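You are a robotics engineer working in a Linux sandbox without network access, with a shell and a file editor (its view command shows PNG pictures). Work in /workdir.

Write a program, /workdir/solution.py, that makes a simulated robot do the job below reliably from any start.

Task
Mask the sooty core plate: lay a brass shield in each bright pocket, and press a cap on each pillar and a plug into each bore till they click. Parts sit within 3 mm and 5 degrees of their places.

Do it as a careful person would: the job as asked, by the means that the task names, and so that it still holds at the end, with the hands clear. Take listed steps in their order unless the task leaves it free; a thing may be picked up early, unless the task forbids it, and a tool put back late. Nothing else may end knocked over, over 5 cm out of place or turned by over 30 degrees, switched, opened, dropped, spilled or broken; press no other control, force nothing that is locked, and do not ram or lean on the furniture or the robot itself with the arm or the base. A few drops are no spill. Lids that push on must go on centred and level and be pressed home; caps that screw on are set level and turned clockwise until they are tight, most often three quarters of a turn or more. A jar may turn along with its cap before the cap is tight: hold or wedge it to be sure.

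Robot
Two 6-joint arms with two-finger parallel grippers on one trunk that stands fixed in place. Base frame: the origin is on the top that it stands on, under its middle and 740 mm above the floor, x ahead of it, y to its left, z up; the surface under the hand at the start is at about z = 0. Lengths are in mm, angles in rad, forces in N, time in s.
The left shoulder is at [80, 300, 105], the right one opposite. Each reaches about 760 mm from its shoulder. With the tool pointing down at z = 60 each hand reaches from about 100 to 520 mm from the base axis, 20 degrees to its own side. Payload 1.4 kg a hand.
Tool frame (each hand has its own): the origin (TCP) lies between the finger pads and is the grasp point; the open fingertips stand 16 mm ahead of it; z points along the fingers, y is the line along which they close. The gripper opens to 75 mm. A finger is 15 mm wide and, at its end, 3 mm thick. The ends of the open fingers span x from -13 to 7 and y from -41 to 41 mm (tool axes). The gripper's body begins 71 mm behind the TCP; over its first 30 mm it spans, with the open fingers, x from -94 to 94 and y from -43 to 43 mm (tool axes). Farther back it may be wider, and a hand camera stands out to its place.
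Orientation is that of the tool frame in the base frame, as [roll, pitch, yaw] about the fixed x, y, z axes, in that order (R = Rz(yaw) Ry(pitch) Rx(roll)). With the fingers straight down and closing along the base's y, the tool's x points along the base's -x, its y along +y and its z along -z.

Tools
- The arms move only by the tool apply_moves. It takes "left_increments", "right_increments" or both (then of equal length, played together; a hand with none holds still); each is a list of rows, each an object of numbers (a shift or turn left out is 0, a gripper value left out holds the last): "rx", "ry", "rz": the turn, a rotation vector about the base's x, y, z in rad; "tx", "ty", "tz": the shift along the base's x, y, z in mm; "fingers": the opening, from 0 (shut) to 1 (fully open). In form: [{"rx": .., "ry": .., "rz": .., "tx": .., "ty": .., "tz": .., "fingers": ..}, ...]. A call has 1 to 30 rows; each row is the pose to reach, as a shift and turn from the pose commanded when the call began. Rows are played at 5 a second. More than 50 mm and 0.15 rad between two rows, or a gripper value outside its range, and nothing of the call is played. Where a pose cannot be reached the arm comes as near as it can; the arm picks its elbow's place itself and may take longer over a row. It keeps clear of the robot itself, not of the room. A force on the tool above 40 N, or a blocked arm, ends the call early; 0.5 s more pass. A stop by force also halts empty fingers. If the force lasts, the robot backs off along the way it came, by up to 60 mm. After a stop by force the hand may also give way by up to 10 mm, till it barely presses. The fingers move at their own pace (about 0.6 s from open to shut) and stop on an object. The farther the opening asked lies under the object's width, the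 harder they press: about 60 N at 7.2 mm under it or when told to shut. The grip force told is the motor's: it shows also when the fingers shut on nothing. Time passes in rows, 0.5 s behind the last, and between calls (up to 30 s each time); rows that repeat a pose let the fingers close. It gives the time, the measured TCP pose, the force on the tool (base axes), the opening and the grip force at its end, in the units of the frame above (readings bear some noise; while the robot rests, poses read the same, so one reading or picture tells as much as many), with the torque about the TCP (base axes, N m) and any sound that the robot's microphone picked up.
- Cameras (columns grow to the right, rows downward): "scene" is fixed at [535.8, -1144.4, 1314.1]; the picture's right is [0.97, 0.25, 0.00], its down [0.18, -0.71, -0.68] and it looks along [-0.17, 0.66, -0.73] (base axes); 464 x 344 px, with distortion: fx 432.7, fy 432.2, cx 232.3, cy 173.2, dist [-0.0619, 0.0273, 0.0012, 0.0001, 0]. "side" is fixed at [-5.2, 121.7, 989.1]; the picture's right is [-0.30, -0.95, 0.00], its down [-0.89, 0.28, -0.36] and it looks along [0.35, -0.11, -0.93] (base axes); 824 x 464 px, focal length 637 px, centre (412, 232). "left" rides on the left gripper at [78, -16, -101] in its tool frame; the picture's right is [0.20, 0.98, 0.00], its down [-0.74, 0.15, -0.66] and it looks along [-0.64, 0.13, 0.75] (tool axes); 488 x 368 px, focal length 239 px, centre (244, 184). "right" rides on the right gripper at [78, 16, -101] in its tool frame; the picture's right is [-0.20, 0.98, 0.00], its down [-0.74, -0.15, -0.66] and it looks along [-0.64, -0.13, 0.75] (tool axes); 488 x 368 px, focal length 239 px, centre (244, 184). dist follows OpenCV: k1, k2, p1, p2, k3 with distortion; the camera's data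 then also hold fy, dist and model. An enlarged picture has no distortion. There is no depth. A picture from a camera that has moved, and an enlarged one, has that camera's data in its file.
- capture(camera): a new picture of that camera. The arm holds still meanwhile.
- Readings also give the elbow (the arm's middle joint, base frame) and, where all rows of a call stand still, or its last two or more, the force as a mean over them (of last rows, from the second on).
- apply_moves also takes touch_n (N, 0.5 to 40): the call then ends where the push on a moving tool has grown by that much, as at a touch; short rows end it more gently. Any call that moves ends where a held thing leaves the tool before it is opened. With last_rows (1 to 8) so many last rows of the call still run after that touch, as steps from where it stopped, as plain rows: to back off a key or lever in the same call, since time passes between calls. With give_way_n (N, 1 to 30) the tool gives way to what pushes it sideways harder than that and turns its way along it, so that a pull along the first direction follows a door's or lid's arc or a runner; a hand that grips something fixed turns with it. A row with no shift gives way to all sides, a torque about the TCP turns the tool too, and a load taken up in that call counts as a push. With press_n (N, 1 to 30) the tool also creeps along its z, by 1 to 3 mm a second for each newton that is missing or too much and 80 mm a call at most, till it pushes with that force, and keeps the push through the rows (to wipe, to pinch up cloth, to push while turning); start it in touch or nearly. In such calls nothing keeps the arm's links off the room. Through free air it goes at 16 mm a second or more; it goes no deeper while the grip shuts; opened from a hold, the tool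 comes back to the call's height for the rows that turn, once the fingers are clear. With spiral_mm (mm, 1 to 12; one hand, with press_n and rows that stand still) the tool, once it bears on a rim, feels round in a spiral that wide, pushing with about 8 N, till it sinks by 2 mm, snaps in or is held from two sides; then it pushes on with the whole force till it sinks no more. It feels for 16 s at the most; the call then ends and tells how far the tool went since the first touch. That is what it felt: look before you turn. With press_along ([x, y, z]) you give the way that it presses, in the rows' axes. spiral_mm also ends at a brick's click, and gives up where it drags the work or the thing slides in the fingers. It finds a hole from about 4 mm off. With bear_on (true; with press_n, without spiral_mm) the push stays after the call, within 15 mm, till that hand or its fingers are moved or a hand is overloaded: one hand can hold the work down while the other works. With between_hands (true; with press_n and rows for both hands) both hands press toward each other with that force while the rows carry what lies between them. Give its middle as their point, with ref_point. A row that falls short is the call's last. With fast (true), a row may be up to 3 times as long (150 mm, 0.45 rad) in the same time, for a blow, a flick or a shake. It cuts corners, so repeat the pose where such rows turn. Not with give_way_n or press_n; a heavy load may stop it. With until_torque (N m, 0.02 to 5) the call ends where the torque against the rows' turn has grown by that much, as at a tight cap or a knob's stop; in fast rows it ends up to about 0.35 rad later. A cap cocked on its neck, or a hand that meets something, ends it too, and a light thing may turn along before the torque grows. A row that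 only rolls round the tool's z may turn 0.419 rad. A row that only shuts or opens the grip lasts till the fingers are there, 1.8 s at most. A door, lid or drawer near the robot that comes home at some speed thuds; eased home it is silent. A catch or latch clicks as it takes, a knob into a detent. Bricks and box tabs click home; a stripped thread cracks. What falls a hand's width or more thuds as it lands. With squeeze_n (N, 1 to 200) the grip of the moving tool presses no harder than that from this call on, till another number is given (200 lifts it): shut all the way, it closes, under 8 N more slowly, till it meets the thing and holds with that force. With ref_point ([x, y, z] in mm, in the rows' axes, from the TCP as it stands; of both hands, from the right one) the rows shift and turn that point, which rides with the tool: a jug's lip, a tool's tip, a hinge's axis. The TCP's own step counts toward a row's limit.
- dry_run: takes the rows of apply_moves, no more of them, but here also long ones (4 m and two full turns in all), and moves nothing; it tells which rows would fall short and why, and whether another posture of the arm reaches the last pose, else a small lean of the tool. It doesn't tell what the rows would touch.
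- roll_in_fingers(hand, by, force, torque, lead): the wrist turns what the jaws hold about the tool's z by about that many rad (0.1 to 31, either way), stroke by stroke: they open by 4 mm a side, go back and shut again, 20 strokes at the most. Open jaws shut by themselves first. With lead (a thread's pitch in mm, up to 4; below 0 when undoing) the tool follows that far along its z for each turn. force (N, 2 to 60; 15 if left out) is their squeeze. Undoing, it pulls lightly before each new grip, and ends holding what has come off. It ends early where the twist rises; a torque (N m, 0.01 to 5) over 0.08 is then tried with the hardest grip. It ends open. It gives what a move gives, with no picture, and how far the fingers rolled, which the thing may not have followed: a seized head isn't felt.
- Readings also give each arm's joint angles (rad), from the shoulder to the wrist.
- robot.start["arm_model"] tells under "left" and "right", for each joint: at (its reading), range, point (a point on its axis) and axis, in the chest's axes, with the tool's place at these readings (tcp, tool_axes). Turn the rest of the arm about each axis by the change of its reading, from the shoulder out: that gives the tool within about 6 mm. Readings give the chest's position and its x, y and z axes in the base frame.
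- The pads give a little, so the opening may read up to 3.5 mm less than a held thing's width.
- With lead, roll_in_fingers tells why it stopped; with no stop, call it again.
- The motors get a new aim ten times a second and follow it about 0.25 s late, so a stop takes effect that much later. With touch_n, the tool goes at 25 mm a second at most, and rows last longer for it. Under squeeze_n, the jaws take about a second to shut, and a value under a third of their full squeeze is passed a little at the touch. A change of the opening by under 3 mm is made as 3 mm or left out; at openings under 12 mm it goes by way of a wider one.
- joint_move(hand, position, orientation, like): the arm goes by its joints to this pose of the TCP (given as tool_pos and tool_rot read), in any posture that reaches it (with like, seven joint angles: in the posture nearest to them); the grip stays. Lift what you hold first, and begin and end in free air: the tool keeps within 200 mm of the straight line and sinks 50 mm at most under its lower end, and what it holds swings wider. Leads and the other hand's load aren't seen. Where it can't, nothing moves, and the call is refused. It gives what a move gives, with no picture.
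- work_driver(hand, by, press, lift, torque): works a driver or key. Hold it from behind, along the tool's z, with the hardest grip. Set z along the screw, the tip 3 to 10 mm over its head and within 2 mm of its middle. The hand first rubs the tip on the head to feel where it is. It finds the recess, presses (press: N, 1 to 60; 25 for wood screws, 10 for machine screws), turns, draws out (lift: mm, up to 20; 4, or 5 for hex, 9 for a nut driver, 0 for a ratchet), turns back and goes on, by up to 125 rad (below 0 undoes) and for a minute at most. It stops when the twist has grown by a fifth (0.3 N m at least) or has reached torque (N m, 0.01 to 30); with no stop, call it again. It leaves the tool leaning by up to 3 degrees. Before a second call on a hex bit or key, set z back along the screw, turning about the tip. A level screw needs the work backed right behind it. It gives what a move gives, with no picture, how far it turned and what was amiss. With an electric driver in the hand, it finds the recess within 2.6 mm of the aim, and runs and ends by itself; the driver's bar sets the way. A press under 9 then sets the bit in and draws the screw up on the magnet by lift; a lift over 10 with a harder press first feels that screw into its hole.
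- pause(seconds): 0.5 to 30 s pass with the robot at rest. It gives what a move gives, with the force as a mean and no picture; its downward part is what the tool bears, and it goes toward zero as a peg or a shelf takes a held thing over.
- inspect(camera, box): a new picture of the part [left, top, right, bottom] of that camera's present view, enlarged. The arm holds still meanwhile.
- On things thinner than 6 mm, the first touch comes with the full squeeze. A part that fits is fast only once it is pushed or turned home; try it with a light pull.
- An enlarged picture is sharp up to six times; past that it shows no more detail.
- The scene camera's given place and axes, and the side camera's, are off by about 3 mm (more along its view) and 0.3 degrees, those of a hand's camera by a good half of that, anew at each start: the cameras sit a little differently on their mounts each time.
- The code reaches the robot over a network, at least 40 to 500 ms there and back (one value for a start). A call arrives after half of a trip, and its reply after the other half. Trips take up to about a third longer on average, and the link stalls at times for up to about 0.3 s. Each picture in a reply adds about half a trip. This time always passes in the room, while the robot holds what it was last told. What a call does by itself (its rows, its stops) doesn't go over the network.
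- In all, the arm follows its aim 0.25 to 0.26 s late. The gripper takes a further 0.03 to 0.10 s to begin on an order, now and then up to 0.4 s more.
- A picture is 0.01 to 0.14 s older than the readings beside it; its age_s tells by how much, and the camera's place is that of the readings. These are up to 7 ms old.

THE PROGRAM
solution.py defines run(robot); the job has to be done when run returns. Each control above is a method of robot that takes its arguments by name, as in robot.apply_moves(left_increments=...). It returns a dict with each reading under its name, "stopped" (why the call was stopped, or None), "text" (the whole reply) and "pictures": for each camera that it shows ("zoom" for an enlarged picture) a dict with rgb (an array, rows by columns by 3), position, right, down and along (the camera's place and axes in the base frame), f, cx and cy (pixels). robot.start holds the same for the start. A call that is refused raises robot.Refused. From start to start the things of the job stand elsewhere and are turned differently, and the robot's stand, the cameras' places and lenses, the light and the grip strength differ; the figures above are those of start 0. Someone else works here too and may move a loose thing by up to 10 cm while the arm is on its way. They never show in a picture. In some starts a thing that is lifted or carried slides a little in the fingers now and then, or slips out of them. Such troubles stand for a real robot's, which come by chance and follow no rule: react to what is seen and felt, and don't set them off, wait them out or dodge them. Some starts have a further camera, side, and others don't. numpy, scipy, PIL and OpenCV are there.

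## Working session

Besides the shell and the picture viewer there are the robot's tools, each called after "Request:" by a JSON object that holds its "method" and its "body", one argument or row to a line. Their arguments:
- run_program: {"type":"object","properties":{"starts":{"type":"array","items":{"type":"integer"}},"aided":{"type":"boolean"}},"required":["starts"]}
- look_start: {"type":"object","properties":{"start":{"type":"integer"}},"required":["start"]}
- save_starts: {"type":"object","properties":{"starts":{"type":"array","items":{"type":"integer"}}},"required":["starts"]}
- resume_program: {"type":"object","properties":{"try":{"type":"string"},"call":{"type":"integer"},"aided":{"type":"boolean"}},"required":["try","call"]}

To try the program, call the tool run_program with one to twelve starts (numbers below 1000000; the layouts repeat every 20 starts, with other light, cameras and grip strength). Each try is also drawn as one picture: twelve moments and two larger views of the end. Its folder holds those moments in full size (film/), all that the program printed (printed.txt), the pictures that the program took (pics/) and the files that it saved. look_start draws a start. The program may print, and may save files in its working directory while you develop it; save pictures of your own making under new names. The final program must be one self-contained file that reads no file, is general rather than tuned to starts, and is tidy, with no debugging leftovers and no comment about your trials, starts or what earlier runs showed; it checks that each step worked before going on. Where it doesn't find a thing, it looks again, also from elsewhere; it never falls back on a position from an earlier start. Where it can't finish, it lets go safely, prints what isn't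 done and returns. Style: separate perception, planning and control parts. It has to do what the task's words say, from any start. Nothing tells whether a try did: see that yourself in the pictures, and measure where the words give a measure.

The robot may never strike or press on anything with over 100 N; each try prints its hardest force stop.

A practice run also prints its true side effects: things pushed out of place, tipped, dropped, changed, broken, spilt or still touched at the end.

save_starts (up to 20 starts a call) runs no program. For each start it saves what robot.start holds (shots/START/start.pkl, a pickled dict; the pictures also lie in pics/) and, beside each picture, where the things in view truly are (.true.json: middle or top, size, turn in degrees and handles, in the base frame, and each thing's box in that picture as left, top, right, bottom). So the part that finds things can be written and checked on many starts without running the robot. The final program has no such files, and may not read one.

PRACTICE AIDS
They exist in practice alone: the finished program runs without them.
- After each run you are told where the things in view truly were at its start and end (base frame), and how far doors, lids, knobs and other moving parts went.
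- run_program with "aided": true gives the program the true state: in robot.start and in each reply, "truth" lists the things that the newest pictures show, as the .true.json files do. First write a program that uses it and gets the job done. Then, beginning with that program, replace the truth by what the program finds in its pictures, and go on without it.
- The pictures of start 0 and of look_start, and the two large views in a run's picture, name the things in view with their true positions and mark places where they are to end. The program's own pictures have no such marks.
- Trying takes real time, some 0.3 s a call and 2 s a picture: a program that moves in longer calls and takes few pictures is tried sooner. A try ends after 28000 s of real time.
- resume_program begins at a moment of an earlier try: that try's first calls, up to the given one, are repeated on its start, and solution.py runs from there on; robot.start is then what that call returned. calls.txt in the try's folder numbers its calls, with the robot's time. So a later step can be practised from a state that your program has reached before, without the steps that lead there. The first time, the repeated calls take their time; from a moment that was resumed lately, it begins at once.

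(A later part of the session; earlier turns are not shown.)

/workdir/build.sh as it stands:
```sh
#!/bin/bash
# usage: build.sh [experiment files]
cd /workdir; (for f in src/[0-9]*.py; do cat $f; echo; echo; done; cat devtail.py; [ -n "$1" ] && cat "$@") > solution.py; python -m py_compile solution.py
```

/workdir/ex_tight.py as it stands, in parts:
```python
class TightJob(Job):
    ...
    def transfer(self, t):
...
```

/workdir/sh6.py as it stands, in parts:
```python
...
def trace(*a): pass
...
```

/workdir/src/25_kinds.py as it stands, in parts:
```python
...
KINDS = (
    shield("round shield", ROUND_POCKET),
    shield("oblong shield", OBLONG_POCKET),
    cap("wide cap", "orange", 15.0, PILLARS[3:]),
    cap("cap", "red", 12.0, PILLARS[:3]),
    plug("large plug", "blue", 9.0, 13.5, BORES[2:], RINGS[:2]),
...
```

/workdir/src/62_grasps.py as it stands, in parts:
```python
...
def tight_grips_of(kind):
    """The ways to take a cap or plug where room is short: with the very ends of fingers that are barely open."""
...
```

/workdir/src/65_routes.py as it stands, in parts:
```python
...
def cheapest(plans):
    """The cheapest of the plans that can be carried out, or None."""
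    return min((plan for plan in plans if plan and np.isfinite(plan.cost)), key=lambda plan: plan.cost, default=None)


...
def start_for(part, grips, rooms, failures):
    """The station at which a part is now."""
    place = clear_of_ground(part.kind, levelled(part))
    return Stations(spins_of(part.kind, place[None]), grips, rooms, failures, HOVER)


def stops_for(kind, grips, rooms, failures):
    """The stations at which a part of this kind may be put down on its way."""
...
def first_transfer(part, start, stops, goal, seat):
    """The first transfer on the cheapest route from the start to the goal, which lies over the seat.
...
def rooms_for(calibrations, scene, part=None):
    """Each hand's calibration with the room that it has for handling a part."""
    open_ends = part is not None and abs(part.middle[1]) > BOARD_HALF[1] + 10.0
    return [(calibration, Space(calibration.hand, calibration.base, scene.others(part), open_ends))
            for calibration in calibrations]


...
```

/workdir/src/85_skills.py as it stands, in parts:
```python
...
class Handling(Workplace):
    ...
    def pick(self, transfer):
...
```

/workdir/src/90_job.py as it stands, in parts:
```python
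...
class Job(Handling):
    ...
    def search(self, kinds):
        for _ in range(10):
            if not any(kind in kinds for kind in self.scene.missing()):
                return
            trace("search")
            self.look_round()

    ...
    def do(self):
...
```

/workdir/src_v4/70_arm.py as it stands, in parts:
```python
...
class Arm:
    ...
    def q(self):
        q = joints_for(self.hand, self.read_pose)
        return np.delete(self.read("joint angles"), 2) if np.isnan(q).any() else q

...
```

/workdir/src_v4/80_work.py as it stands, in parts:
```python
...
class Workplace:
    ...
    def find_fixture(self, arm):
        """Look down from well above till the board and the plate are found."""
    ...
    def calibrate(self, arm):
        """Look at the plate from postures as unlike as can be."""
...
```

```bash
cd /workdir && for s in 0 3 7 9 12 16; do echo == $s; grep "DROP\|TRANSFER\|TROUBLE" runs/029_start$s/trace.txt | cut -c1-190; done
```

```text
== 0
[37 p26 t48] TRANSFER wide cap right 2.63 from [-19.47 142.93  28.62] 0.00 lean 25.00 25.00 to [ 48.  -80.   37.1] [ 42.87 -80.    83.74]   30.00
[48 p30 t62] DROP wide cap (2.0, array([-87.52, -68.73,   0.  ]), False, True)
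[58 p33 t77] TRANSFER wide cap right 2.28 from [-88.28 -67.87  28.63] 0.00 lean 20.00 20.00 to [ 48.  -80.   37.1] [ 46.87 -84.21  84.15]   30.00
[101 p51 t127] TRANSFER cap left 3.66 from [125.08  75.01  24.  ] 90.00 lean 30.00 -60.00 to [-48.   80.   37.1] [-43.92  87.07  80.97]   24.00
[112 p55 t146] DROP cap (2.0, array([-89.  , -58.58,   0.  ]), True, False)
[121 p58 t159] TRANSFER cap left 3.48 from [ 25.62 302.18  24.  ] 90.00 lean 30.00 -60.00 to [-48.   80.   37.1] [-43.92  87.07  80.97]   24.00
[162 p76 t208] TRANSFER cap right 3.52 from [-88.03 -53.47  23.99] 90.00 lean 35.00 -55.00 to [-48.  -80.   37.1] [-46.03 -87.36  81.65]   24.00
[208 p94 t266] TRANSFER cap left 6.30 from [ 62.14 229.38  24.  ] 90.00 lean -0.00 -0.00 to None [ 87.31 285.35  34.5 ]   24.00
[229 p102 t298] TRANSFER cap left 3.47 from [ 90.6  290.24  24.  ] 90.00 lean 30.00 -60.00 to [48.  80.  37.1] [50.11 87.88 80.97]   24.00
[276 p120 t362] TRANSFER large plug right 2.15 from [ -90.21 -146.07   26.5 ] 0.00 lean -0.00 -0.00 to [  0. -80.  22.] [ -1. -80.  61.]   27.00
[287 p124 t383] DROP large plug (2.0, array([  -5.22, -121.38,    0.  ]), False, True)
[294 p127 t394] TRANSFER large plug left 2.15 from [-85.41 156.86  26.5 ] 0.00 lean -0.00 -0.00 to [ 0. 80. 22.] [-1. 80. 61.]   27.00
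[349 p148 t456] TRANSFER large plug right 2.57 from [  -5.91 -122.07   26.5 ] 0.00 lean -0.00 -0.00 to [  0. -80.  22.] [ -1. -80.  61.]   27.00
[397 p166 t513] TRANSFER small plug right 4.28 from [ -39.24 -142.32   22.49] 90.00 lean 45.00 -45.00 to [-50.   0.  22.] [-55.51   3.18  58.78]   20.00
[407 p170 t528] DROP small plug (2.0, array([-85.84, -31.38,   0.  ]), True, False)
[418 p173 t547] TRANSFER small plug right 4.28 from [-87.61 -32.56  22.5 ] 90.00 lean 45.00 -45.00 to [-50.   0.  22.] [-55.51   3.18  58.78]   20.00
[470 p191 t614] TRANSFER small plug right 7.00 from [  -7.71 -287.97   20.22] 89.00 lean 0.00 -0.00 to None [ -93.75 -148.5    34.5 ]   20.00
[492 p199 t649] TRANSFER small plug right 4.18 from [ -90.12 -157.57   22.5 ] 90.00 lean -35.00 55.00 to [50.  0. 22.] [41.53 -2.27 55.92]   20.00
== 3
[37 p26 t49] TRANSFER wide cap right 7.27 from [160.01   8.16  15.  ] 90.00 lean 30.00 30.00 to None [ -90.25 -154.56   35.16]   30.00
[46 p30 t60] DROP wide cap (30.0, array([-88.17, -14.42,   0.  ]), True, True)
[54 p33 t73] TRANSFER wide cap right 7.77 from [-88.35 -14.87  27.  ] 90.00 lean 25.00 -5.00 to None [  89.97 -200.12   37.05] endwise  33.25
[75 p41 t100] TRANSFER wide cap right 2.99 from [  90.24 -200.21   27.  ] 90.00 lean 35.00 -55.00 to [ 48.  -80.   37.1] [ 49.97 -87.36  81.65]   30.00
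[82 p43 t114] TROUBLE apply_moves stopped in row 5 (right hand): the held thing left the tool; the commanded pose is now the measured one
[87 p45 t117] TRANSFER wide cap right 3.70 from [  80.87 -200.1    27.  ] 90.00 lean 40.00 -50.00 to [ 48.  -80.   37.1] [ 48.   -87.02  82.29]   30.00
[130 p65 t167] TRANSFER cap right 3.53 from [  53.11 -141.3    23.99] 90.00 lean 35.00 -55.00 to [-48.  -80.   37.1] [-46.03 -87.36  81.65]   24.00
[140 p69 t181] DROP cap (2.0, array([-89.53,  40.98,   0.  ]), True, False)
[150 p72 t195] TRANSFER cap right 3.52 from [-88.27  41.13  24.  ] 90.00 lean 35.00 -55.00 to [-48.  -80.   37.1] [-46.03 -87.36  81.65]   24.00
[191 p90 t243] TRANSFER cap left 6.33 from [ -8.11 281.45  24.  ] 90.00 lean -0.00 -0.00 to None [-94.65 152.31  34.5 ]   24.00
[213 p98 t282] TRANSFER cap left 3.51 from [-89.72 154.19  24.  ] 90.00 lean -40.00 50.00 to [-48.   80.   37.1] [-56.3   80.    80.76]   24.00
[254 p116 t332] TRANSFER cap left 6.45 from [ 94.39 250.68  23.98] 90.00 lean 5.00 5.00 to None [ 43.83 285.65  34.37]   24.00
[273 p124 t356] TRANSFER cap left 3.47 from [ 43.27 290.62  24.  ] 90.00 lean 30.00 -60.00 to [48.  80.  37.1] [48.   88.16 80.97]   24.00
[322 p145 t418] TRANSFER large plug right 2.15 from [ -85.97 -216.97   26.5 ] 0.00 lean -0.00 -0.00 to [  0. -80.  22.] [ -1. -80.  61.]   27.00
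[333 p149 t441] DROP large plug (12.0, array([  39.49, -120.75,    0.  ]), False, True)
[342 p152 t459] TRANSFER large plug left 2.19 from [-63.26 212.99  26.5 ] 0.00 lean -0.00 -0.00 to [ 0. 80. 22.] [-0.26 79.03 61.  ]   27.00
[389 p170 t512] TRANSFER large plug right 2.33 from [  38.3  -120.95   26.5 ] 0.00 lean -0.00 -0.00 to [  0. -80.  22.] [ -1. -80.  61.]   27.00
[432 p188 t566] TRANSFER small plug left 7.33 from [109.07  61.41  22.49] 90.00 lean -20.00 -20.00 to None [-95.21 196.99  34.24]   20.00
[442 p192 t585] DROP small plug (24.0, array([ -7.02, 121.73,   0.  ]), True, False)
[451 p196 t600] TRANSFER small plug right 7.82 from [ -61.71 -295.9    22.47] 90.00 lean -5.00 -5.00 to None [ -97.25 -150.81   34.55]   20.00
[473 p204 t632] TRANSFER small plug right 3.92 from [ -90.39 -154.86   22.5 ] 90.00 lean -40.00 50.00 to [50.  0. 22.] [42.81 -4.15 56.66]   20.00
[523 p225 t692] TRANSFER small plug left 7.92 from [ -7.76 124.13  22.5 ] 90.00 lean -15.00 -15.00 to None [-96.64 198.22  34.42]   20.00
[545 p233 t725] TRANSFER small plug left 3.96 from [-90.17 199.47  22.5 ] 90.00 lean -40.00 50.00 to [-50.   0.  22.] [-58.3    0.    56.66]   20.00
== 7
[38 p26 t55] TRANSFER wide cap left 2.17 from [ 38.54 174.97  28.62] 0.00 lean 15.00 15.00 to [ 48.  -80.   37.1] [ 46.22 -76.92  84.5 ]   30.00
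[49 p30 t80] DROP wide cap (2.0, array([-31.87, 123.21,   0.  ]), False, True)
[57 p33 t91] TRANSFER wide cap left 2.24 from [-32.4  123.73  28.63] 0.00 lean 15.00 15.00 to [ 48.  -80.   37.1] [ 46.22 -76.92  84.5 ]   30.00
[104 p53 t158] TRANSFER cap left 3.47 from [ 98.41 278.54  23.97] 90.00 lean 30.00 -60.00 to [48.  80.  37.1] [48.   88.16 80.97]   24.00
[114 p57 t179] DROP cap (2.0, array([ 49.45, 123.41,   0.  ]), True, False)
[121 p60 t191] TRANSFER cap left 3.47 from [ 49.27 123.07  23.99] 90.00 lean 30.00 -60.00 to [-48.   80.   37.1] [-48.    88.16  80.97]   24.00
[168 p78 t255] TRANSFER cap left 6.61 from [-97.49 123.98  24.  ] 90.00 lean -25.00 65.00 to [48.  80.  37.1] [48.   89.49 78.42]   24.00
[210 p96 t319] TRANSFER cap right 7.65 from [116.56 -96.06  23.97] 90.00 lean 20.00 15.00 to None [  -1.41 -287.56   33.9 ]   24.00
[235 p104 t357] TRANSFER cap right 3.57 from [  -0.38 -290.77   23.99] 90.00 lean 40.00 -50.00 to [-48.  -80.   37.1] [-44.49 -86.08  82.29]   24.00
[279 p122 t426] TRANSFER large plug right 2.14 from [ 114.51 -247.34   26.5 ] 0.00 lean 5.00 5.00 to [  0. -80.  22.] [ -1.87 -80.    60.87]   27.00
[288 p126 t442] DROP large plug (12.0, array([-85.01,  -0.63,   0.  ]), False, True)
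[295 p129 t456] TRANSFER large plug left 2.15 from [  2.68 290.39  26.5 ] 0.00 lean -0.00 -0.00 to [ 0. 80. 22.] [-1. 80. 61.]   27.00
[339 p147 t520] TRANSFER large plug right 2.44 from [-84.84  -1.38  26.5 ] 0.00 lean 5.00 5.00 to [  0. -80.  22.] [ -1.87 -80.    60.87]   27.00
[385 p165 t583] TRANSFER small plug left 3.93 from [ -46.61 -189.88   22.49] 90.00 lean 40.00 -50.00 to [-50.   0.  22.] [-56.78  -1.82  58.19]   20.00
[396 p169 t605] DROP small plug (30.0, array([81.8 , 17.65,  0.  ]), True, True)
[405 p172 t620] TRANSFER small plug right 6.69 from [ -46.56 -239.66   22.46] 90.00 lean -0.00 -0.00 to None [ -51.5  -151.25   34.5 ]   20.00
[428 p180 t660] TRANSFER small plug left 3.87 from [ -44.53 -156.43   22.5 ] 90.00 lean 40.00 -50.00 to [-50.   0.  22.] [-56.78  -1.82  58.19]   20.00
[478 p198 t743] TRANSFER small plug left 10.30 from [80.8  18.96 22.46] 90.00 lean 5.00 -10.00 to None [-90.38 200.65  34.52] endwise  29.00
[499 p207 t774] TRANSFER small plug left 4.47 from [-95.73 208.9   22.5 ] 90.00 lean -40.00 50.00 to [50.  0. 22.] [41.7   0.   56.66]   20.00
== 9
[38 p27 t58] TRANSFER wide cap left 2.47 from [119.02 140.8   28.63] 0.00 lean -20.00 -20.00 to [ 48.  -80.   37.1] [ 45.6  -80.64  84.84]   30.00
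[48 p31 t77] DROP wide cap (2.0, array([-88.27, -16.18,   0.  ]), False, True)
[58 p34 t104] TRANSFER wide cap right 2.19 from [-88.63 -15.79  28.63] 0.00 lean 10.00 10.00 to [ 48.  -80.   37.1] [ 45.28 -80.    84.77]   30.00
[113 p58 t201] TRANSFER cap right 3.56 from [  57.77 -167.66   23.99] 90.00 lean 40.00 -50.00 to [-48.  -80.   37.1] [-46.18 -86.78  82.29]   24.00
[122 p62 t214] DROP cap (12.0, array([ -11.03, -122.75,    0.  ]), True, False)
[129 p65 t225] TRANSFER cap right 3.56 from [ -10.02 -122.53   24.  ] 90.00 lean 40.00 -50.00 to [-48.  -80.   37.1] [-46.18 -86.78  82.29]   24.00
[172 p83 t290] TRANSFER cap left 3.94 from [-99.67  35.44  23.99] 90.00 lean 30.00 -60.00 to [-48.   80.   37.1] [-48.    88.16  80.97]   24.00
[215 p101 t360] TRANSFER cap left 4.85 from [-25.95 257.74  23.98] 90.00 lean -25.00 65.00 to [48.  80.  37.1] [48.   89.49 78.42]   24.00
[254 p119 t417] TRANSFER large plug right 2.15 from [  47.63 -225.08   26.5 ] 0.00 lean -0.00 -0.00 to [  0. -80.  22.] [ -1. -80.  61.]   27.00
[264 p123 t438] DROP large plug (2.0, array([-86.73, -26.88,   0.  ]), False, True)
[274 p126 t454] TRANSFER large plug left 2.22 from [-97.45  99.67  26.5 ] 0.00 lean -0.00 -0.00 to [ 0. 80. 22.] [-1. 80. 61.]   27.00
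[324 p144 t530] TRANSFER large plug right 2.45 from [-86.61 -26.86  26.5 ] 0.00 lean 10.00 10.00 to [  0. -80.  22.] [ -2.72 -80.    60.67]   27.00
[370 p162 t592] TRANSFER small plug right 4.03 from [ -88.82 -239.57   22.49] 90.00 lean -40.00 50.00 to [50.  0. 22.] [42.81 -4.15 56.66]   20.00
[380 p166 t611] DROP small plug (24.0, array([   5.55, -121.4 ,    0.  ]), True, False)
[392 p170 t643] TRANSFER small plug right 4.42 from [ -40.79 -206.81   22.5 ] 90.00 lean -35.00 55.00 to [50.  0. 22.] [41.53 -2.27 55.92]   20.00
[440 p188 t721] TRANSFER small plug right 9.15 from [   6.57 -146.05   26.5 ] 180.00 lean 45.00 -40.00 to None [ -87.54 -156.42   32.8 ]   20.00
[461 p196 t762] TRANSFER small plug right 6.34 from [ -93.81 -158.28   22.5 ] 90.00 lean -25.00 60.00 to [-50.   0.  22.] [-58.85  -2.37  55.13]   20.00
== 12
[37 p26 t49] TRANSFER wide cap right 2.44 from [ 84.8  151.57  28.63] 0.00 lean 20.00 20.00 to [ 48.  -80.   37.1] [ 46.87 -75.79  84.15]   30.00
[47 p30 t62] DROP wide cap (2.0, array([ -12.48, -123.22,    0.  ]), False, True)
[55 p33 t76] TRANSFER wide cap right 2.17 from [ -12.75 -122.8    28.63] 0.00 lean -0.00 -0.00 to [ 48.  -80.   37.1] [ 47.  -80.   85.1]   30.00
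[104 p55 t139] TRANSFER cap left 3.48 from [-31.65 223.09  23.99] 90.00 lean 30.00 -60.00 to [-48.   80.   37.1] [-43.92  87.07  80.97]   24.00
[115 p59 t156] DROP cap (12.0, array([-13.74, 124.08,   0.  ]), True, False)
[123 p62 t169] TRANSFER cap left 3.48 from [-13.93 124.23  24.  ] 90.00 lean 30.00 -60.00 to [-48.   80.   37.1] [-43.92  87.07  80.97]   24.00
[167 p80 t223] TRANSFER cap left 4.47 from [ 10.61 292.58  23.98] 90.00 lean 25.00 -60.00 to [48.  80.  37.1] [50.11 87.88 80.97]   24.00
[212 p98 t285] TRANSFER cap right 6.40 from [ 119.73 -135.75   24.  ] 90.00 lean 0.00 -0.00 to None [  45.   -160.38   34.5 ]   24.00
[232 p106 t313] TRANSFER cap right 3.57 from [  43.77 -154.99   23.98] 90.00 lean 40.00 -50.00 to [-48.  -80.   37.1] [-44.49 -86.08  82.29]   24.00
[274 p124 t372] TRANSFER large plug left 2.15 from [-105.68  179.89   26.5 ] 0.00 lean -0.00 -0.00 to [ 0. 80. 22.] [-1. 80. 61.]   27.00
[287 p128 t392] DROP large plug (12.0, array([ -0.99, 121.54,   0.  ]), False, True)
[295 p131 t405] TRANSFER large plug right 2.15 from [  87.77 -245.41   26.5 ] 0.00 lean -0.00 -0.00 to [ 0. 80. 22.] [-0. 79. 61.]   27.00
[348 p149 t483] TRANSFER large plug right 2.27 from [ -2.37 122.39  26.5 ] 0.00 lean 5.00 5.00 to [  0. -80.  22.] [ -1.87 -80.    60.87]   27.00
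[394 p167 t541] TRANSFER small plug right 5.54 from [ -37.88 -177.71   22.49] 90.00 lean 45.00 -40.00 to [-50.   0.  22.] [-54.    4.   59.3]   20.00
[398 p170 t547] TROUBLE the small plug is not where it was
[401 p171 t551] TRANSFER small plug right 5.57 from [  -4.85 -271.52   22.49] 90.00 lean -25.00 60.00 to [-50.   0.  22.] [-57.93  -4.58  55.13]   20.00
[462 p189 t634] TRANSFER small plug right 7.10 from [ -81.68 -184.99   19.02] 91.05 lean -0.00 -0.00 to None [-83.5  158.75  34.5 ]   20.00
[485 p197 t670] TRANSFER small plug left 4.28 from [-91.65 154.03  22.5 ] 90.00 lean -35.00 55.00 to [50.  0. 22.] [47.73  8.47 55.92]   20.00
== 16
[38 p27 t45] TRANSFER wide cap left 2.35 from [120.08 -17.16  28.63] 0.00 lean -15.00 -15.00 to [ 48.  -80.   37.1] [ 48.42 -78.43  85.02]   30.00
[48 p31 t61] DROP wide cap (12.0, array([-22.17, 122.3 ,   0.  ]), False, True)
[61 p34 t77] TRANSFER wide cap left 2.68 from [-21.42 123.53  28.63] 0.00 lean -15.00 -15.00 to [ 48.  -80.   37.1] [ 48.42 -78.43  85.02]   30.00
[109 p54 t135] TRANSFER cap left 2.06 from [-59.61 185.21  28.63] 0.00 lean -0.00 -0.00 to [-48.   80.   37.1] [-49.   80.   85.1]   24.00
[119 p58 t153] DROP cap (2.0, array([-12.87, 120.11,   0.  ]), False, True)
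[129 p62 t166] TRANSFER cap left 2.54 from [-13.51 120.59  28.63] 0.00 lean -0.00 -0.00 to [48.  80.  37.1] [48.  79.  85.1]   24.00
[170 p80 t212] TRANSFER cap left 3.47 from [115.46  78.25  24.  ] 90.00 lean 30.00 -60.00 to [-48.   80.   37.1] [-55.07  75.92  80.97]   24.00
[210 p98 t265] TRANSFER cap left 3.47 from [-113.44  188.63   23.96] 90.00 lean -40.00 50.00 to [-48.  -80.   37.1] [-56.3  -80.    80.76]   24.00
[256 p116 t327] TRANSFER large plug left 2.15 from [-110.61  123.04   26.5 ] 0.00 lean -0.00 -0.00 to [ 0. 80. 22.] [-1. 80. 61.]   27.00
[266 p120 t344] DROP large plug (2.0, array([  3.  , 120.79,   0.  ]), False, True)
[276 p123 t358] TRANSFER large plug right 2.20 from [  45.34 -290.23   26.5 ] 0.00 lean 5.00 5.00 to [  0. -80.  22.] [ -1.87 -80.    60.87]   27.00
[320 p141 t407] TRANSFER large plug left 2.26 from [  2.85 121.78  26.5 ] 0.00 lean -0.00 -0.00 to [ 0. 80. 22.] [-1. 80. 61.]   27.00
[365 p159 t458] TRANSFER small plug right 4.82 from [ -96.07 -143.33   22.5 ] 90.00 lean 50.00 -40.00 to [-50.   0.  22.] [-55.66   0.    59.3 ]   20.00
[375 p163 t474] DROP small plug (12.0, array([  -7.34, -116.88,    0.  ]), False, True)
[385 p167 t496] TRANSFER small plug left 2.91 from [  -7.33 -118.07   26.5 ] 0.00 lean 10.00 10.00 to [50.  0. 22.] [47.28  0.   60.67]   20.00
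[431 p185 t553] TRANSFER small plug left 6.95 from [  3.45 167.74  22.5 ] 90.00 lean 5.00 5.00 to None [ 88.28 283.59  34.37]   20.00
[450 p193 t579] TRANSFER small plug left 3.98 from [ 90.51 290.78  22.5 ] 90.00 lean 45.00 -45.00 to [-50.   0.  22.] [-55.51  -3.18  58.78]   20.00
```

```bash
cd /workdir && cat > ex_tight2.py <<'EOF'


class TightJob(Job):
    n = 0
    def advance(self, kind):
        pass
    def step(self):
        for arm in self.arms:
            if arm not in self.last_views:
                self.find_fixture(arm); self.calibrate(arm)
                if arm is self.arms[-1]: self.search(KINDS)
        self.n += 1
        if self.n > 12: return False
        parts = [p for p in self.scene.parts if p.kind.clicks]
        rng = np.random.default_rng(int(1e4 * abs(self.arms[0].q[0])) + self.n)
        for _ in range(10):
            part = parts[rng.integers(len(parts))]; kind = self.kind = part.kind
            grips = tight_grips_of(kind)
            i = rng.choice([0, 1, 2, 3, 4, 4, 5, 5] + [6] * 6 * (len(grips) > 6)); grips = [grips[i]]
            start = start_for(part, grips, rooms_for(self.calibrations, self.scene, part), self.failures)
            t = cheapest([first_transfer(part, start, [], stop, None) for stop in stops_for(kind, grips, rooms_for(self.calibrations, self.scene), self.failures)])
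            if t: break
        trace('TIGHT', kind.name, i, t.cost, part.middle, np.degrees(part.tilt), 'lean', np.degrees(np.arcsin(-t.pick[2, 0])), np.degrees(np.arcsin(-t.put[2, 0])))
        self.transfer(t)
        trace('TIGHT OK')
        return True


def experiment(robot):
    job = TightJob(robot); job.do()
EOF
./build.sh ex_tight2.py
```

```text
(no output)
```

Request:
{"method": "run_program", "body": {
  "starts": [1,6,11,14],
  "aided": true
}}

```text
start 1: the program ran to its end; ended at 396 s after 286 calls; force stops 0; side effects: none; picture: runs/030_start1/film.png
truly, at the start (base frame, mm): oblong shield middle [256.0, -218.0, 25.0], turned -175.0 degrees; round shield middle [365.0, 201.0, 25.0], turned -112.0 degrees; pillar cap middle [427.0, 223.0, 24.0], turned -63.0 degrees; pillar cap middle [520.0, -106.0, 17.0], turned -2.0 degrees; pillar cap middle [278.0, 175.0, 24.0], turned 99.0 degrees; wide pillar cap middle [495.0, -30.0, 29.0], turned -112.0 degrees; large bore plug middle [469.0, -260.0, 27.0], turned -151.0 degrees; large bore plug middle [361.0, 288.0, 27.0], turned -18.0 degrees; small bore plug middle [484.0, 44.0, 22.0], turned 167.0 degrees; small bore plug middle [268.0, -93.0, 22.0], turned -79.0 degrees; blue t-shirt middle [343.0, -521.0, 46.0], its own corners (two of the hem, then the upper outer ends) [[386.0, -423.0, 2.0], [367.0, -455.0, 2.0], [303.0, -424.0, 31.0], [317.0, -425.0, 4.0]], the middle of its top edge [322.0, -580.0, 79.0], 12% lying open; sooty core plate middle [372.0, -20.0, 39.0], turned -90.0 degrees; blue kit board middle [372.0, -20.0, 11.0], turned -90.0 degrees
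truly, at the end (base frame, mm): oblong shield middle [256.0, -218.0, 25.0], turned -175.0 degrees; round shield middle [365.0, 201.0, 25.0], turned -112.0 degrees; pillar cap middle [416.0, 136.0, 24.0], turned 135.0 degrees; pillar cap middle [372.0, -266.0, 24.0], turned 90.0 degrees; pillar cap middle [413.0, 277.0, 24.0], turned -105.0 degrees; wide pillar cap middle [495.0, -30.0, 29.0], turned -112.0 degrees; large bore plug middle [469.0, -260.0, 27.0], turned -151.0 degrees; large bore plug middle [361.0, 288.0, 27.0], turned -18.0 degrees; small bore plug middle [462.0, 178.0, 22.0], turned -90.0 degrees; small bore plug middle [327.0, 135.0, 22.0], turned -45.0 degrees; blue t-shirt middle [343.0, -521.0, 46.0], its own corners (two of the hem, then the upper outer ends) [[386.0, -423.0, 2.0], [367.0, -455.0, 2.0], [303.0, -424.0, 31.0], [317.0, -425.0, 4.0]], the middle of its top edge [322.0, -580.0, 79.0], 12% lying open; folded blue t-shirt middle [381.0, -799.0, 29.0], turned -89.0 degrees; folded blue t-shirt middle [398.0, -794.0, 9.0], turned -91.0 degrees
Setback: the cap is not where it was
cpu 41

start 6: the program ran to its end; ended at 434 s after 264 calls; force stops 0; side effects: none; picture: runs/030_start6/film.png
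truly, at the start (base frame, mm): oblong shield middle [261.0, -118.0, 25.0], turned 82.0 degrees; round shield middle [313.0, 284.0, 25.0], turned 167.0 degrees; pillar cap middle [216.0, 210.0, 24.0], turned 55.0 degrees; pillar cap middle [384.0, -138.0, 24.0], turned -36.0 degrees; pillar cap middle [213.0, 61.0, 24.0], turned -31.0 degrees; wide pillar cap middle [426.0, 193.0, 29.0], turned 149.0 degrees; large bore plug middle [244.0, -218.0, 27.0], turned 173.0 degrees; large bore plug middle [229.0, 289.0, 27.0], turned 25.0 degrees; small bore plug middle [463.0, -74.0, 14.0], turned -26.0 degrees; small bore plug middle [282.0, -203.0, 22.0], turned 90.0 degrees; blue t-shirt middle [293.0, -471.0, 46.0], its own corners (two of the hem, then the upper outer ends) [[336.0, -373.0, 2.0], [317.0, -405.0, 2.0], [253.0, -374.0, 31.0], [267.0, -375.0, 4.0]], the middle of its top edge [272.0, -530.0, 79.0], 12% lying open; sooty core plate middle [322.0, 30.0, 39.0], turned -90.0 degrees; blue kit board middle [322.0, 30.0, 11.0], turned -90.0 degrees
truly, at the end (base frame, mm): oblong shield middle [261.0, -118.0, 25.0], turned 82.0 degrees; round shield middle [313.0, 284.0, 25.0], turned 167.0 degrees; pillar cap middle [217.0, 212.0, 24.0], turned 73.0 degrees; pillar cap middle [231.0, -170.0, 24.0], turned -75.0 degrees; pillar cap middle [322.0, -260.0, 24.0], turned 0.0 degrees; wide pillar cap middle [411.0, 320.0, 29.0], turned 87.0 degrees; large bore plug middle [244.0, -218.0, 27.0], turned 174.0 degrees; large bore plug middle [229.0, 289.0, 27.0], turned 25.0 degrees; small bore plug middle [367.0, -126.0, 22.0], turned 180.0 degrees; small bore plug middle [131.0, 30.0, 10.0], turned -121.0 degrees; blue t-shirt middle [293.0, -471.0, 46.0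], its own corners (two of the hem, then the upper outer ends) [[336.0, -373.0, 2.0], [317.0, -405.0, 2.0], [253.0, -374.0, 31.0], [267.0, -375.0, 4.0]], the middle of its top edge [272.0, -530.0, 79.0], 12% lying open; folded blue t-shirt middle [331.0, -749.0, 29.0], turned -89.0 degrees; folded blue t-shirt middle [348.0, -744.0, 9.0], turned -91.0 degrees
Setback: the cap lies otherwise than was thought
Setback: apply_moves stopped in row 9 (right hand): the held thing left the tool; the commanded pose is now the measured one
cpu 39

start 11: the program ran to its end; ended at 436 s after 280 calls; force stops 0; side effects: none; picture: runs/030_start11/film.png
truly, at the start (base frame, mm): oblong shield middle [232.0, -183.0, 25.0], turned 113.0 degrees; round shield middle [207.0, 67.0, 25.0], turned 63.0 degrees; pillar cap middle [379.0, 204.0, 24.0], turned 13.0 degrees; pillar cap middle [351.0, 127.0, 24.0], turned -24.0 degrees; pillar cap middle [279.0, 279.0, 24.0], turned -151.0 degrees; wide pillar cap middle [478.0, 16.0, 15.0], turned -91.0 degrees; large bore plug middle [423.0, -249.0, 27.0], turned -73.0 degrees; large bore plug middle [369.0, 261.0, 27.0], turned 120.0 degrees; small bore plug middle [312.0, 111.0, 22.0], turned -145.0 degrees; small bore plug middle [297.0, -285.0, 22.0], turned 61.0 degrees; blue t-shirt middle [293.0, -521.0, 46.0], its own corners (two of the hem, then the upper outer ends) [[336.0, -423.0, 2.0], [317.0, -455.0, 2.0], [253.0, -424.0, 31.0], [267.0, -425.0, 4.0]], the middle of its top edge [272.0, -580.0, 79.0], 12% lying open; sooty core plate middle [322.0, -20.0, 39.0], turned -90.0 degrees; blue kit board middle [322.0, -20.0, 11.0], turned -90.0 degrees
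truly, at the end (base frame, mm): oblong shield middle [232.0, -183.0, 25.0], turned 113.0 degrees; round shield middle [207.0, 67.0, 25.0], turned 63.0 degrees; pillar cap middle [322.0, 135.0, 24.0], turned -90.0 degrees; pillar cap middle [269.0, 189.0, 24.0], turned 135.0 degrees; pillar cap middle [232.0, 137.0, 24.0], turned -90.0 degrees; wide pillar cap middle [319.0, 226.0, 27.0], turned -180.0 degrees; large bore plug middle [321.0, -264.0, 27.0], turned 4.0 degrees; large bore plug middle [369.0, 261.0, 27.0], turned 119.0 degrees; small bore plug middle [412.0, -210.0, 22.0], turned 90.0 degrees; small bore plug middle [409.0, 136.0, 22.0], turned 180.0 degrees; blue t-shirt middle [293.0, -521.0, 46.0], its own corners (two of the hem, then the upper outer ends) [[336.0, -423.0, 2.0], [317.0, -455.0, 2.0], [253.0, -424.0, 31.0], [267.0, -425.0, 4.0]], the middle of its top edge [272.0, -580.0, 79.0], 12% lying open; folded blue t-shirt middle [331.0, -799.0, 29.0], turned -89.0 degrees; folded blue t-shirt middle [348.0, -794.0, 9.0], turned -91.0 degrees
Setback: the cap lies otherwise than was thought
cpu 36

start 14: the program ran to its end; ended at 397 s after 277 calls; force stops 0; side effects: none; picture: runs/030_start14/film.png
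truly, at the start (base frame, mm): oblong shield middle [268.0, -150.0, 25.0], turned -167.0 degrees; round shield middle [326.0, 193.0, 25.0], turned 116.0 degrees; pillar cap middle [468.0, 266.0, 24.0], turned -42.0 degrees; pillar cap middle [482.0, -110.0, 24.0], turned 6.0 degrees; pillar cap middle [258.0, 2.0, 24.0], turned 35.0 degrees; wide pillar cap middle [386.0, 150.0, 29.0], turned 159.0 degrees; large bore plug middle [431.0, -283.0, 27.0], turned -32.0 degrees; large bore plug middle [377.0, 266.0, 27.0], turned 37.0 degrees; small bore plug middle [404.0, -181.0, 22.0], turned -120.0 degrees; small bore plug middle [255.0, -202.0, 22.0], turned 24.0 degrees; blue t-shirt middle [343.0, -521.0, 46.0], its own corners (two of the hem, then the upper outer ends) [[386.0, -423.0, 2.0], [367.0, -455.0, 2.0], [303.0, -424.0, 31.0], [317.0, -425.0, 4.0]], the middle of its top edge [322.0, -580.0, 79.0], 12% lying open; sooty core plate middle [372.0, -20.0, 39.0], turned -90.0 degrees; blue kit board middle [372.0, -20.0, 11.0], turned -90.0 degrees
truly, at the end (base frame, mm): oblong shield middle [268.0, -150.0, 25.0], turned -166.0 degrees; round shield middle [326.0, 193.0, 25.0], turned 116.0 degrees; pillar cap middle [463.0, 180.0, 24.0], turned -45.0 degrees; pillar cap middle [462.0, -219.0, 24.0], turned 0.0 degrees; pillar cap middle [457.0, 266.0, 24.0], turned -150.0 degrees; wide pillar cap middle [467.0, 118.0, 29.0], turned 159.0 degrees; large bore plug middle [372.0, -265.0, 27.0], turned -7.0 degrees; large bore plug middle [377.0, 266.0, 27.0], turned 37.0 degrees; small bore plug middle [404.0, -181.0, 22.0], turned -120.0 degrees; small bore plug middle [283.0, 134.0, 22.0], turned 150.0 degrees; blue t-shirt middle [343.0, -521.0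, 46.0], its own corners (two of the hem, then the upper outer ends) [[386.0, -423.0, 2.0], [367.0, -455.0, 2.0], [303.0, -424.0, 31.0], [317.0, -425.0, 4.0]], the middle of its top edge [322.0, -580.0, 79.0], 12% lying open; folded blue t-shirt middle [381.0, -799.0, 29.0], turned -89.0 degrees; folded blue t-shirt middle [398.0, -794.0, 9.0], turned -91.0 degrees
Setback: the wide cap is not where it was
cpu 40
```

```bash
cd /workdir && for s in 1 6 11 14; do echo == $s; grep "TIGHT\|TROUBLE\|shut\|Error" runs/030_start$s/trace.txt | cut -c1-150; done
```

```text
== 1
[52 p33 t88] TIGHT cap 3 2.53 [-93.42 194.76  23.96] 90.00 lean 0.00 -0.00
[60 p35 t109] shut 23.10 27.60
[73 p41 t122] TIGHT OK
[73 p41 t122] TIGHT small plug 4 4.86 [115.65  61.48  18.96] 88.46 lean 30.00 -0.00
[80 p43 t134] shut 28.10 28.50
[93 p49 t146] TIGHT OK
[93 p49 t146] TIGHT cap 2 2.53 [ 55.37 243.49  24.  ] 90.00 lean -0.00 -0.00
[99 p51 t155] shut 22.90 28.40
[112 p57 t170] TIGHT OK
[112 p57 t170] TIGHT small plug 5 4.56 [-103.6   -73.5    22.49] 90.00 lean 5.00 5.00
[118 p59 t180] shut 28.10 28.70
[131 p65 t194] TIGHT OK
[131 p65 t194] TIGHT cap 2 3.78 [148.85 -86.69  17.27] 114.32 lean 20.68 40.00
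[140 p67 t213] shut 22.90 28.10
[153 p73 t224] TIGHT OK
[153 p73 t224] TIGHT cap 5 4.56 [  88.4 -154.6   24. ] 90.00 lean 5.00 5.00
[159 p75 t235] shut 32.50 28.10
[172 p81 t246] TIGHT OK
[172 p81 t246] TIGHT cap 4 4.54 [  -0.56 -244.78   24.  ] 90.00 lean -0.00 -0.00
[179 p83 t260] shut 32.50 28.70
[192 p89 t271] TIGHT OK
[192 p89 t271] TIGHT small plug 6 3.51 [-90.55 201.19  22.5 ] 90.00 lean 0.00 -0.00
[202 p91 t289] shut 9.90 30.50
[215 p97 t303] TIGHT OK
[215 p97 t303] TIGHT cap 0 2.60 [  89.26 -155.04   23.99] 90.00 lean 5.00 5.00
[223 p99 t321] shut 22.60 27.20
[236 p105 t332] TIGHT OK
[236 p105 t332] TIGHT cap 5 4.54 [  -1.59 -244.22   24.  ] 90.00 lean -0.00 -0.00
[243 p107 t342] shut 32.50 28.10
[256 p113 t353] TIGHT OK
[256 p113 t353] TIGHT cap 1 2.53 [ 88.76 287.21  24.  ] 90.00 lean 0.00 -0.00
[261 p116 t364] TROUBLE the cap is not where it was
[264 p117 t367] TIGHT cap 1 2.60 [  89.14 -155.78   23.96] 90.00 lean 5.00 5.00
[272 p119 t381] shut 22.60 27.80
[285 p125 t392] TIGHT OK
== 6
[41 p28 t66] TIGHT cap 4 4.54 [  63.12 -169.39   23.99] 90.00 lean -0.00 -0.00
[47 p30 t78] shut 32.50 27.00
[60 p36 t93] TIGHT OK
[60 p36 t93] TIGHT cap 5 4.54 [   0.46 -291.59   23.96] 90.00 lean -0.00 -0.00
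[66 p38 t109] shut 32.50 29.40
[79 p44 t123] TIGHT OK
[79 p44 t123] TIGHT cap 2 2.53 [  88.85 -201.04   24.  ] 90.00 lean 0.00 -0.00
[82 p46 t129] TROUBLE the cap lies otherwise than was thought
[85 p47 t133] TIGHT wide cap 3 2.11 [104.86 162.68  28.62] 0.00 lean -0.00 -0.00
[92 p49 t148] shut 29.10 28.50
[105 p55 t164] TIGHT OK
[105 p55 t164] TIGHT cap 3 3.12 [  89.46 -201.26   24.  ] 90.00 lean -0.00 -0.00
[112 p57 t180] shut 22.80 29.30
[125 p63 t198] TIGHT OK
[125 p63 t198] TIGHT cap 2 2.53 [ -90.51 -201.33   23.96] 90.00 lean 0.00 -0.00
[131 p65 t208] shut 22.60 29.10
[144 p71 t223] TIGHT OK
[144 p71 t223] TIGHT small plug 6 3.51 [ -39.9  -233.87   22.47] 90.00 lean -0.00 -0.00
[150 p73 t233] shut 9.90 29.30
[154 p75 t239] TROUBLE apply_moves stopped in row 9 (right hand): the held thing left the tool; the commanded pose is now the measured one
[159 p77 t243] TIGHT small plug 6 6.57 [ 143.1  -105.41   14.35] 112.37 lean 2.99 -20.00
[165 p79 t254] shut 9.90 28.80
[180 p85 t281] TIGHT OK
[180 p85 t281] TIGHT cap 5 4.54 [  -1.06 -291.     23.97] 90.00 lean -0.00 -0.00
[186 p87 t295] shut 32.50 26.60
[199 p93 t313] TIGHT OK
[199 p93 t313] TIGHT cap 0 2.60 [-108.85   30.95   24.  ] 90.00 lean 5.00 5.00
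[206 p95 t326] shut 22.80 29.20
[221 p101 t353] TIGHT OK
[221 p101 t353] TIGHT small plug 6 4.89 [ -92.51 -196.65   22.49] 90.00 lean -5.00 -5.00
[229 p103 t370] shut 9.90 28.30
[242 p109 t389] TIGHT OK
[242 p109 t389] TIGHT cap 5 4.54 [  89.72 -200.23   24.  ] 90.00 lean -0.00 -0.00
[249 p111 t405] shut 32.50 27.90
[263 p117 t429] TIGHT OK
== 11
[37 p26 t50] TIGHT cap 1 2.53 [ 57.48 224.49  24.  ] 90.00 lean 0.00 -0.00
[42 p28 t63] TROUBLE the cap lies otherwise than was thought
[45 p29 t67] TIGHT cap 1 2.77 [-43.03 299.62  23.99] 90.00 lean 5.00 5.00
[53 p31 t82] shut 22.90 26.70
[66 p37 t95] TIGHT OK
[66 p37 t95] TIGHT large plug 0 2.23 [ 102.22 -230.32   26.5 ] 0.00 lean -0.00 -0.00
[73 p39 t112] shut 26.00 27.80
[86 p45 t126] TIGHT OK
[86 p45 t126] TIGHT cap 0 2.53 [-87.63 154.56  23.98] 90.00 lean -0.00 -0.00
[94 p47 t144] shut 22.50 27.60
[107 p53 t158] TIGHT OK
[107 p53 t158] TIGHT small plug 6 3.80 [ -22.23 -270.04   19.98] 89.18 lean -0.00 -0.00
[115 p55 t176] shut 9.90 30.80
[129 p61 t196] TIGHT OK
[129 p61 t196] TIGHT wide cap 1 2.91 [156.72  35.78  14.98] 90.00 lean 20.00 20.00
[137 p63 t214] shut 28.30 26.90
[150 p69 t231] TIGHT OK
[150 p69 t231] TIGHT small plug 6 3.51 [-91.28 154.28  22.5 ] 90.00 lean -0.00 -0.00
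[157 p71 t243] shut 9.90 32.20
[170 p77 t257] TIGHT OK
[170 p77 t257] TIGHT large plug 2 2.20 [  90.11 -154.28   26.5 ] 0.00 lean -0.00 -0.00
[179 p79 t274] shut 25.60 27.90
[192 p85 t287] TIGHT OK
[192 p85 t287] TIGHT cap 4 4.56 [-46.27 200.99  23.97] 90.00 lean 5.00 5.00
[199 p87 t301] shut 32.30 28.20
[212 p93 t317] TIGHT OK
[212 p93 t317] TIGHT cap 3 2.63 [ 29.46 147.01  24.  ] 90.00 lean -10.00 -10.00
[219 p95 t333] shut 22.90 27.00
[234 p102 t357] TIGHT OK
[234 p102 t357] TIGHT small plug 5 4.76 [-10.25 130.8   22.5 ] 90.00 lean 20.00 5.00
[244 p104 t380] shut 27.90 27.30
[258 p111 t396] TIGHT OK
[258 p111 t396] TIGHT cap 5 4.54 [ 57.13 224.94  23.98] 90.00 lean -0.00 -0.00
[266 p113 t413] shut 32.50 28.10
[279 p119 t429] TIGHT OK
== 14
[38 p26 t51] TIGHT cap 3 2.64 [110.87 -89.96  23.99] 90.00 lean -5.00 -5.00
[44 p28 t62] shut 23.00 28.40
[57 p34 t75] TIGHT OK
[57 p34 t75] TIGHT cap 4 4.56 [-113.61   21.38   23.99] 90.00 lean 5.00 5.00
[65 p36 t91] shut 32.40 26.40
[80 p42 t110] TIGHT OK
[80 p42 t110] TIGHT small plug 5 4.69 [-117.25 -182.6    22.5 ] 90.00 lean 30.00 -0.00
[88 p44 t128] shut 28.10 28.30
[103 p51 t147] TIGHT OK
[103 p51 t147] TIGHT small plug 5 4.54 [   0.24 -258.99   22.5 ] 90.00 lean -0.00 -0.00
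[109 p53 t155] shut 28.10 29.70
[122 p59 t167] TIGHT OK
[122 p59 t167] TIGHT cap 4 4.54 [ 91.93 198.51  24.  ] 90.00 lean -0.00 -0.00
[129 p61 t185] shut 32.40 29.10
[142 p67 t197] TIGHT OK
[142 p67 t197] TIGHT wide cap 3 2.11 [ 14.61 169.96  28.63] 0.00 lean -0.00 -0.00
[146 p70 t202] TROUBLE the wide cap is not where it was
[149 p71 t205] TIGHT small plug 6 6.53 [ -45.38 -200.32   22.5 ] 90.00 lean -9.66 -10.00
[155 p73 t214] shut 9.80 29.10
[170 p79 t239] TIGHT OK
[170 p79 t239] TIGHT large plug 0 2.25 [  59.97 -265.37   26.5 ] 0.00 lean -0.00 -0.00
[177 p81 t253] shut 25.70 26.60
[190 p87 t266] TIGHT OK
[190 p87 t266] TIGHT cap 4 4.54 [ 44.93 245.42  23.96] 90.00 lean -0.00 -0.00
[197 p89 t284] shut 32.40 29.90
[210 p95 t301] TIGHT OK
[210 p95 t301] TIGHT cap 5 4.80 [ 89.87 199.3   24.  ] 90.00 lean -0.00 -0.00
[218 p97 t315] shut 32.40 29.80
[232 p103 t336] TIGHT OK
[232 p103 t336] TIGHT cap 2 2.53 [ 97.24 286.01  23.97] 90.00 lean -0.00 -0.00
[238 p105 t344] shut 22.60 29.20
[255 p111 t359] TIGHT OK
[255 p111 t359] TIGHT cap 4 4.66 [ 44.41 244.28  24.  ] 90.00 lean -10.00 5.00
[262 p113 t372] shut 32.40 29.90
[276 p119 t393] TIGHT OK
```

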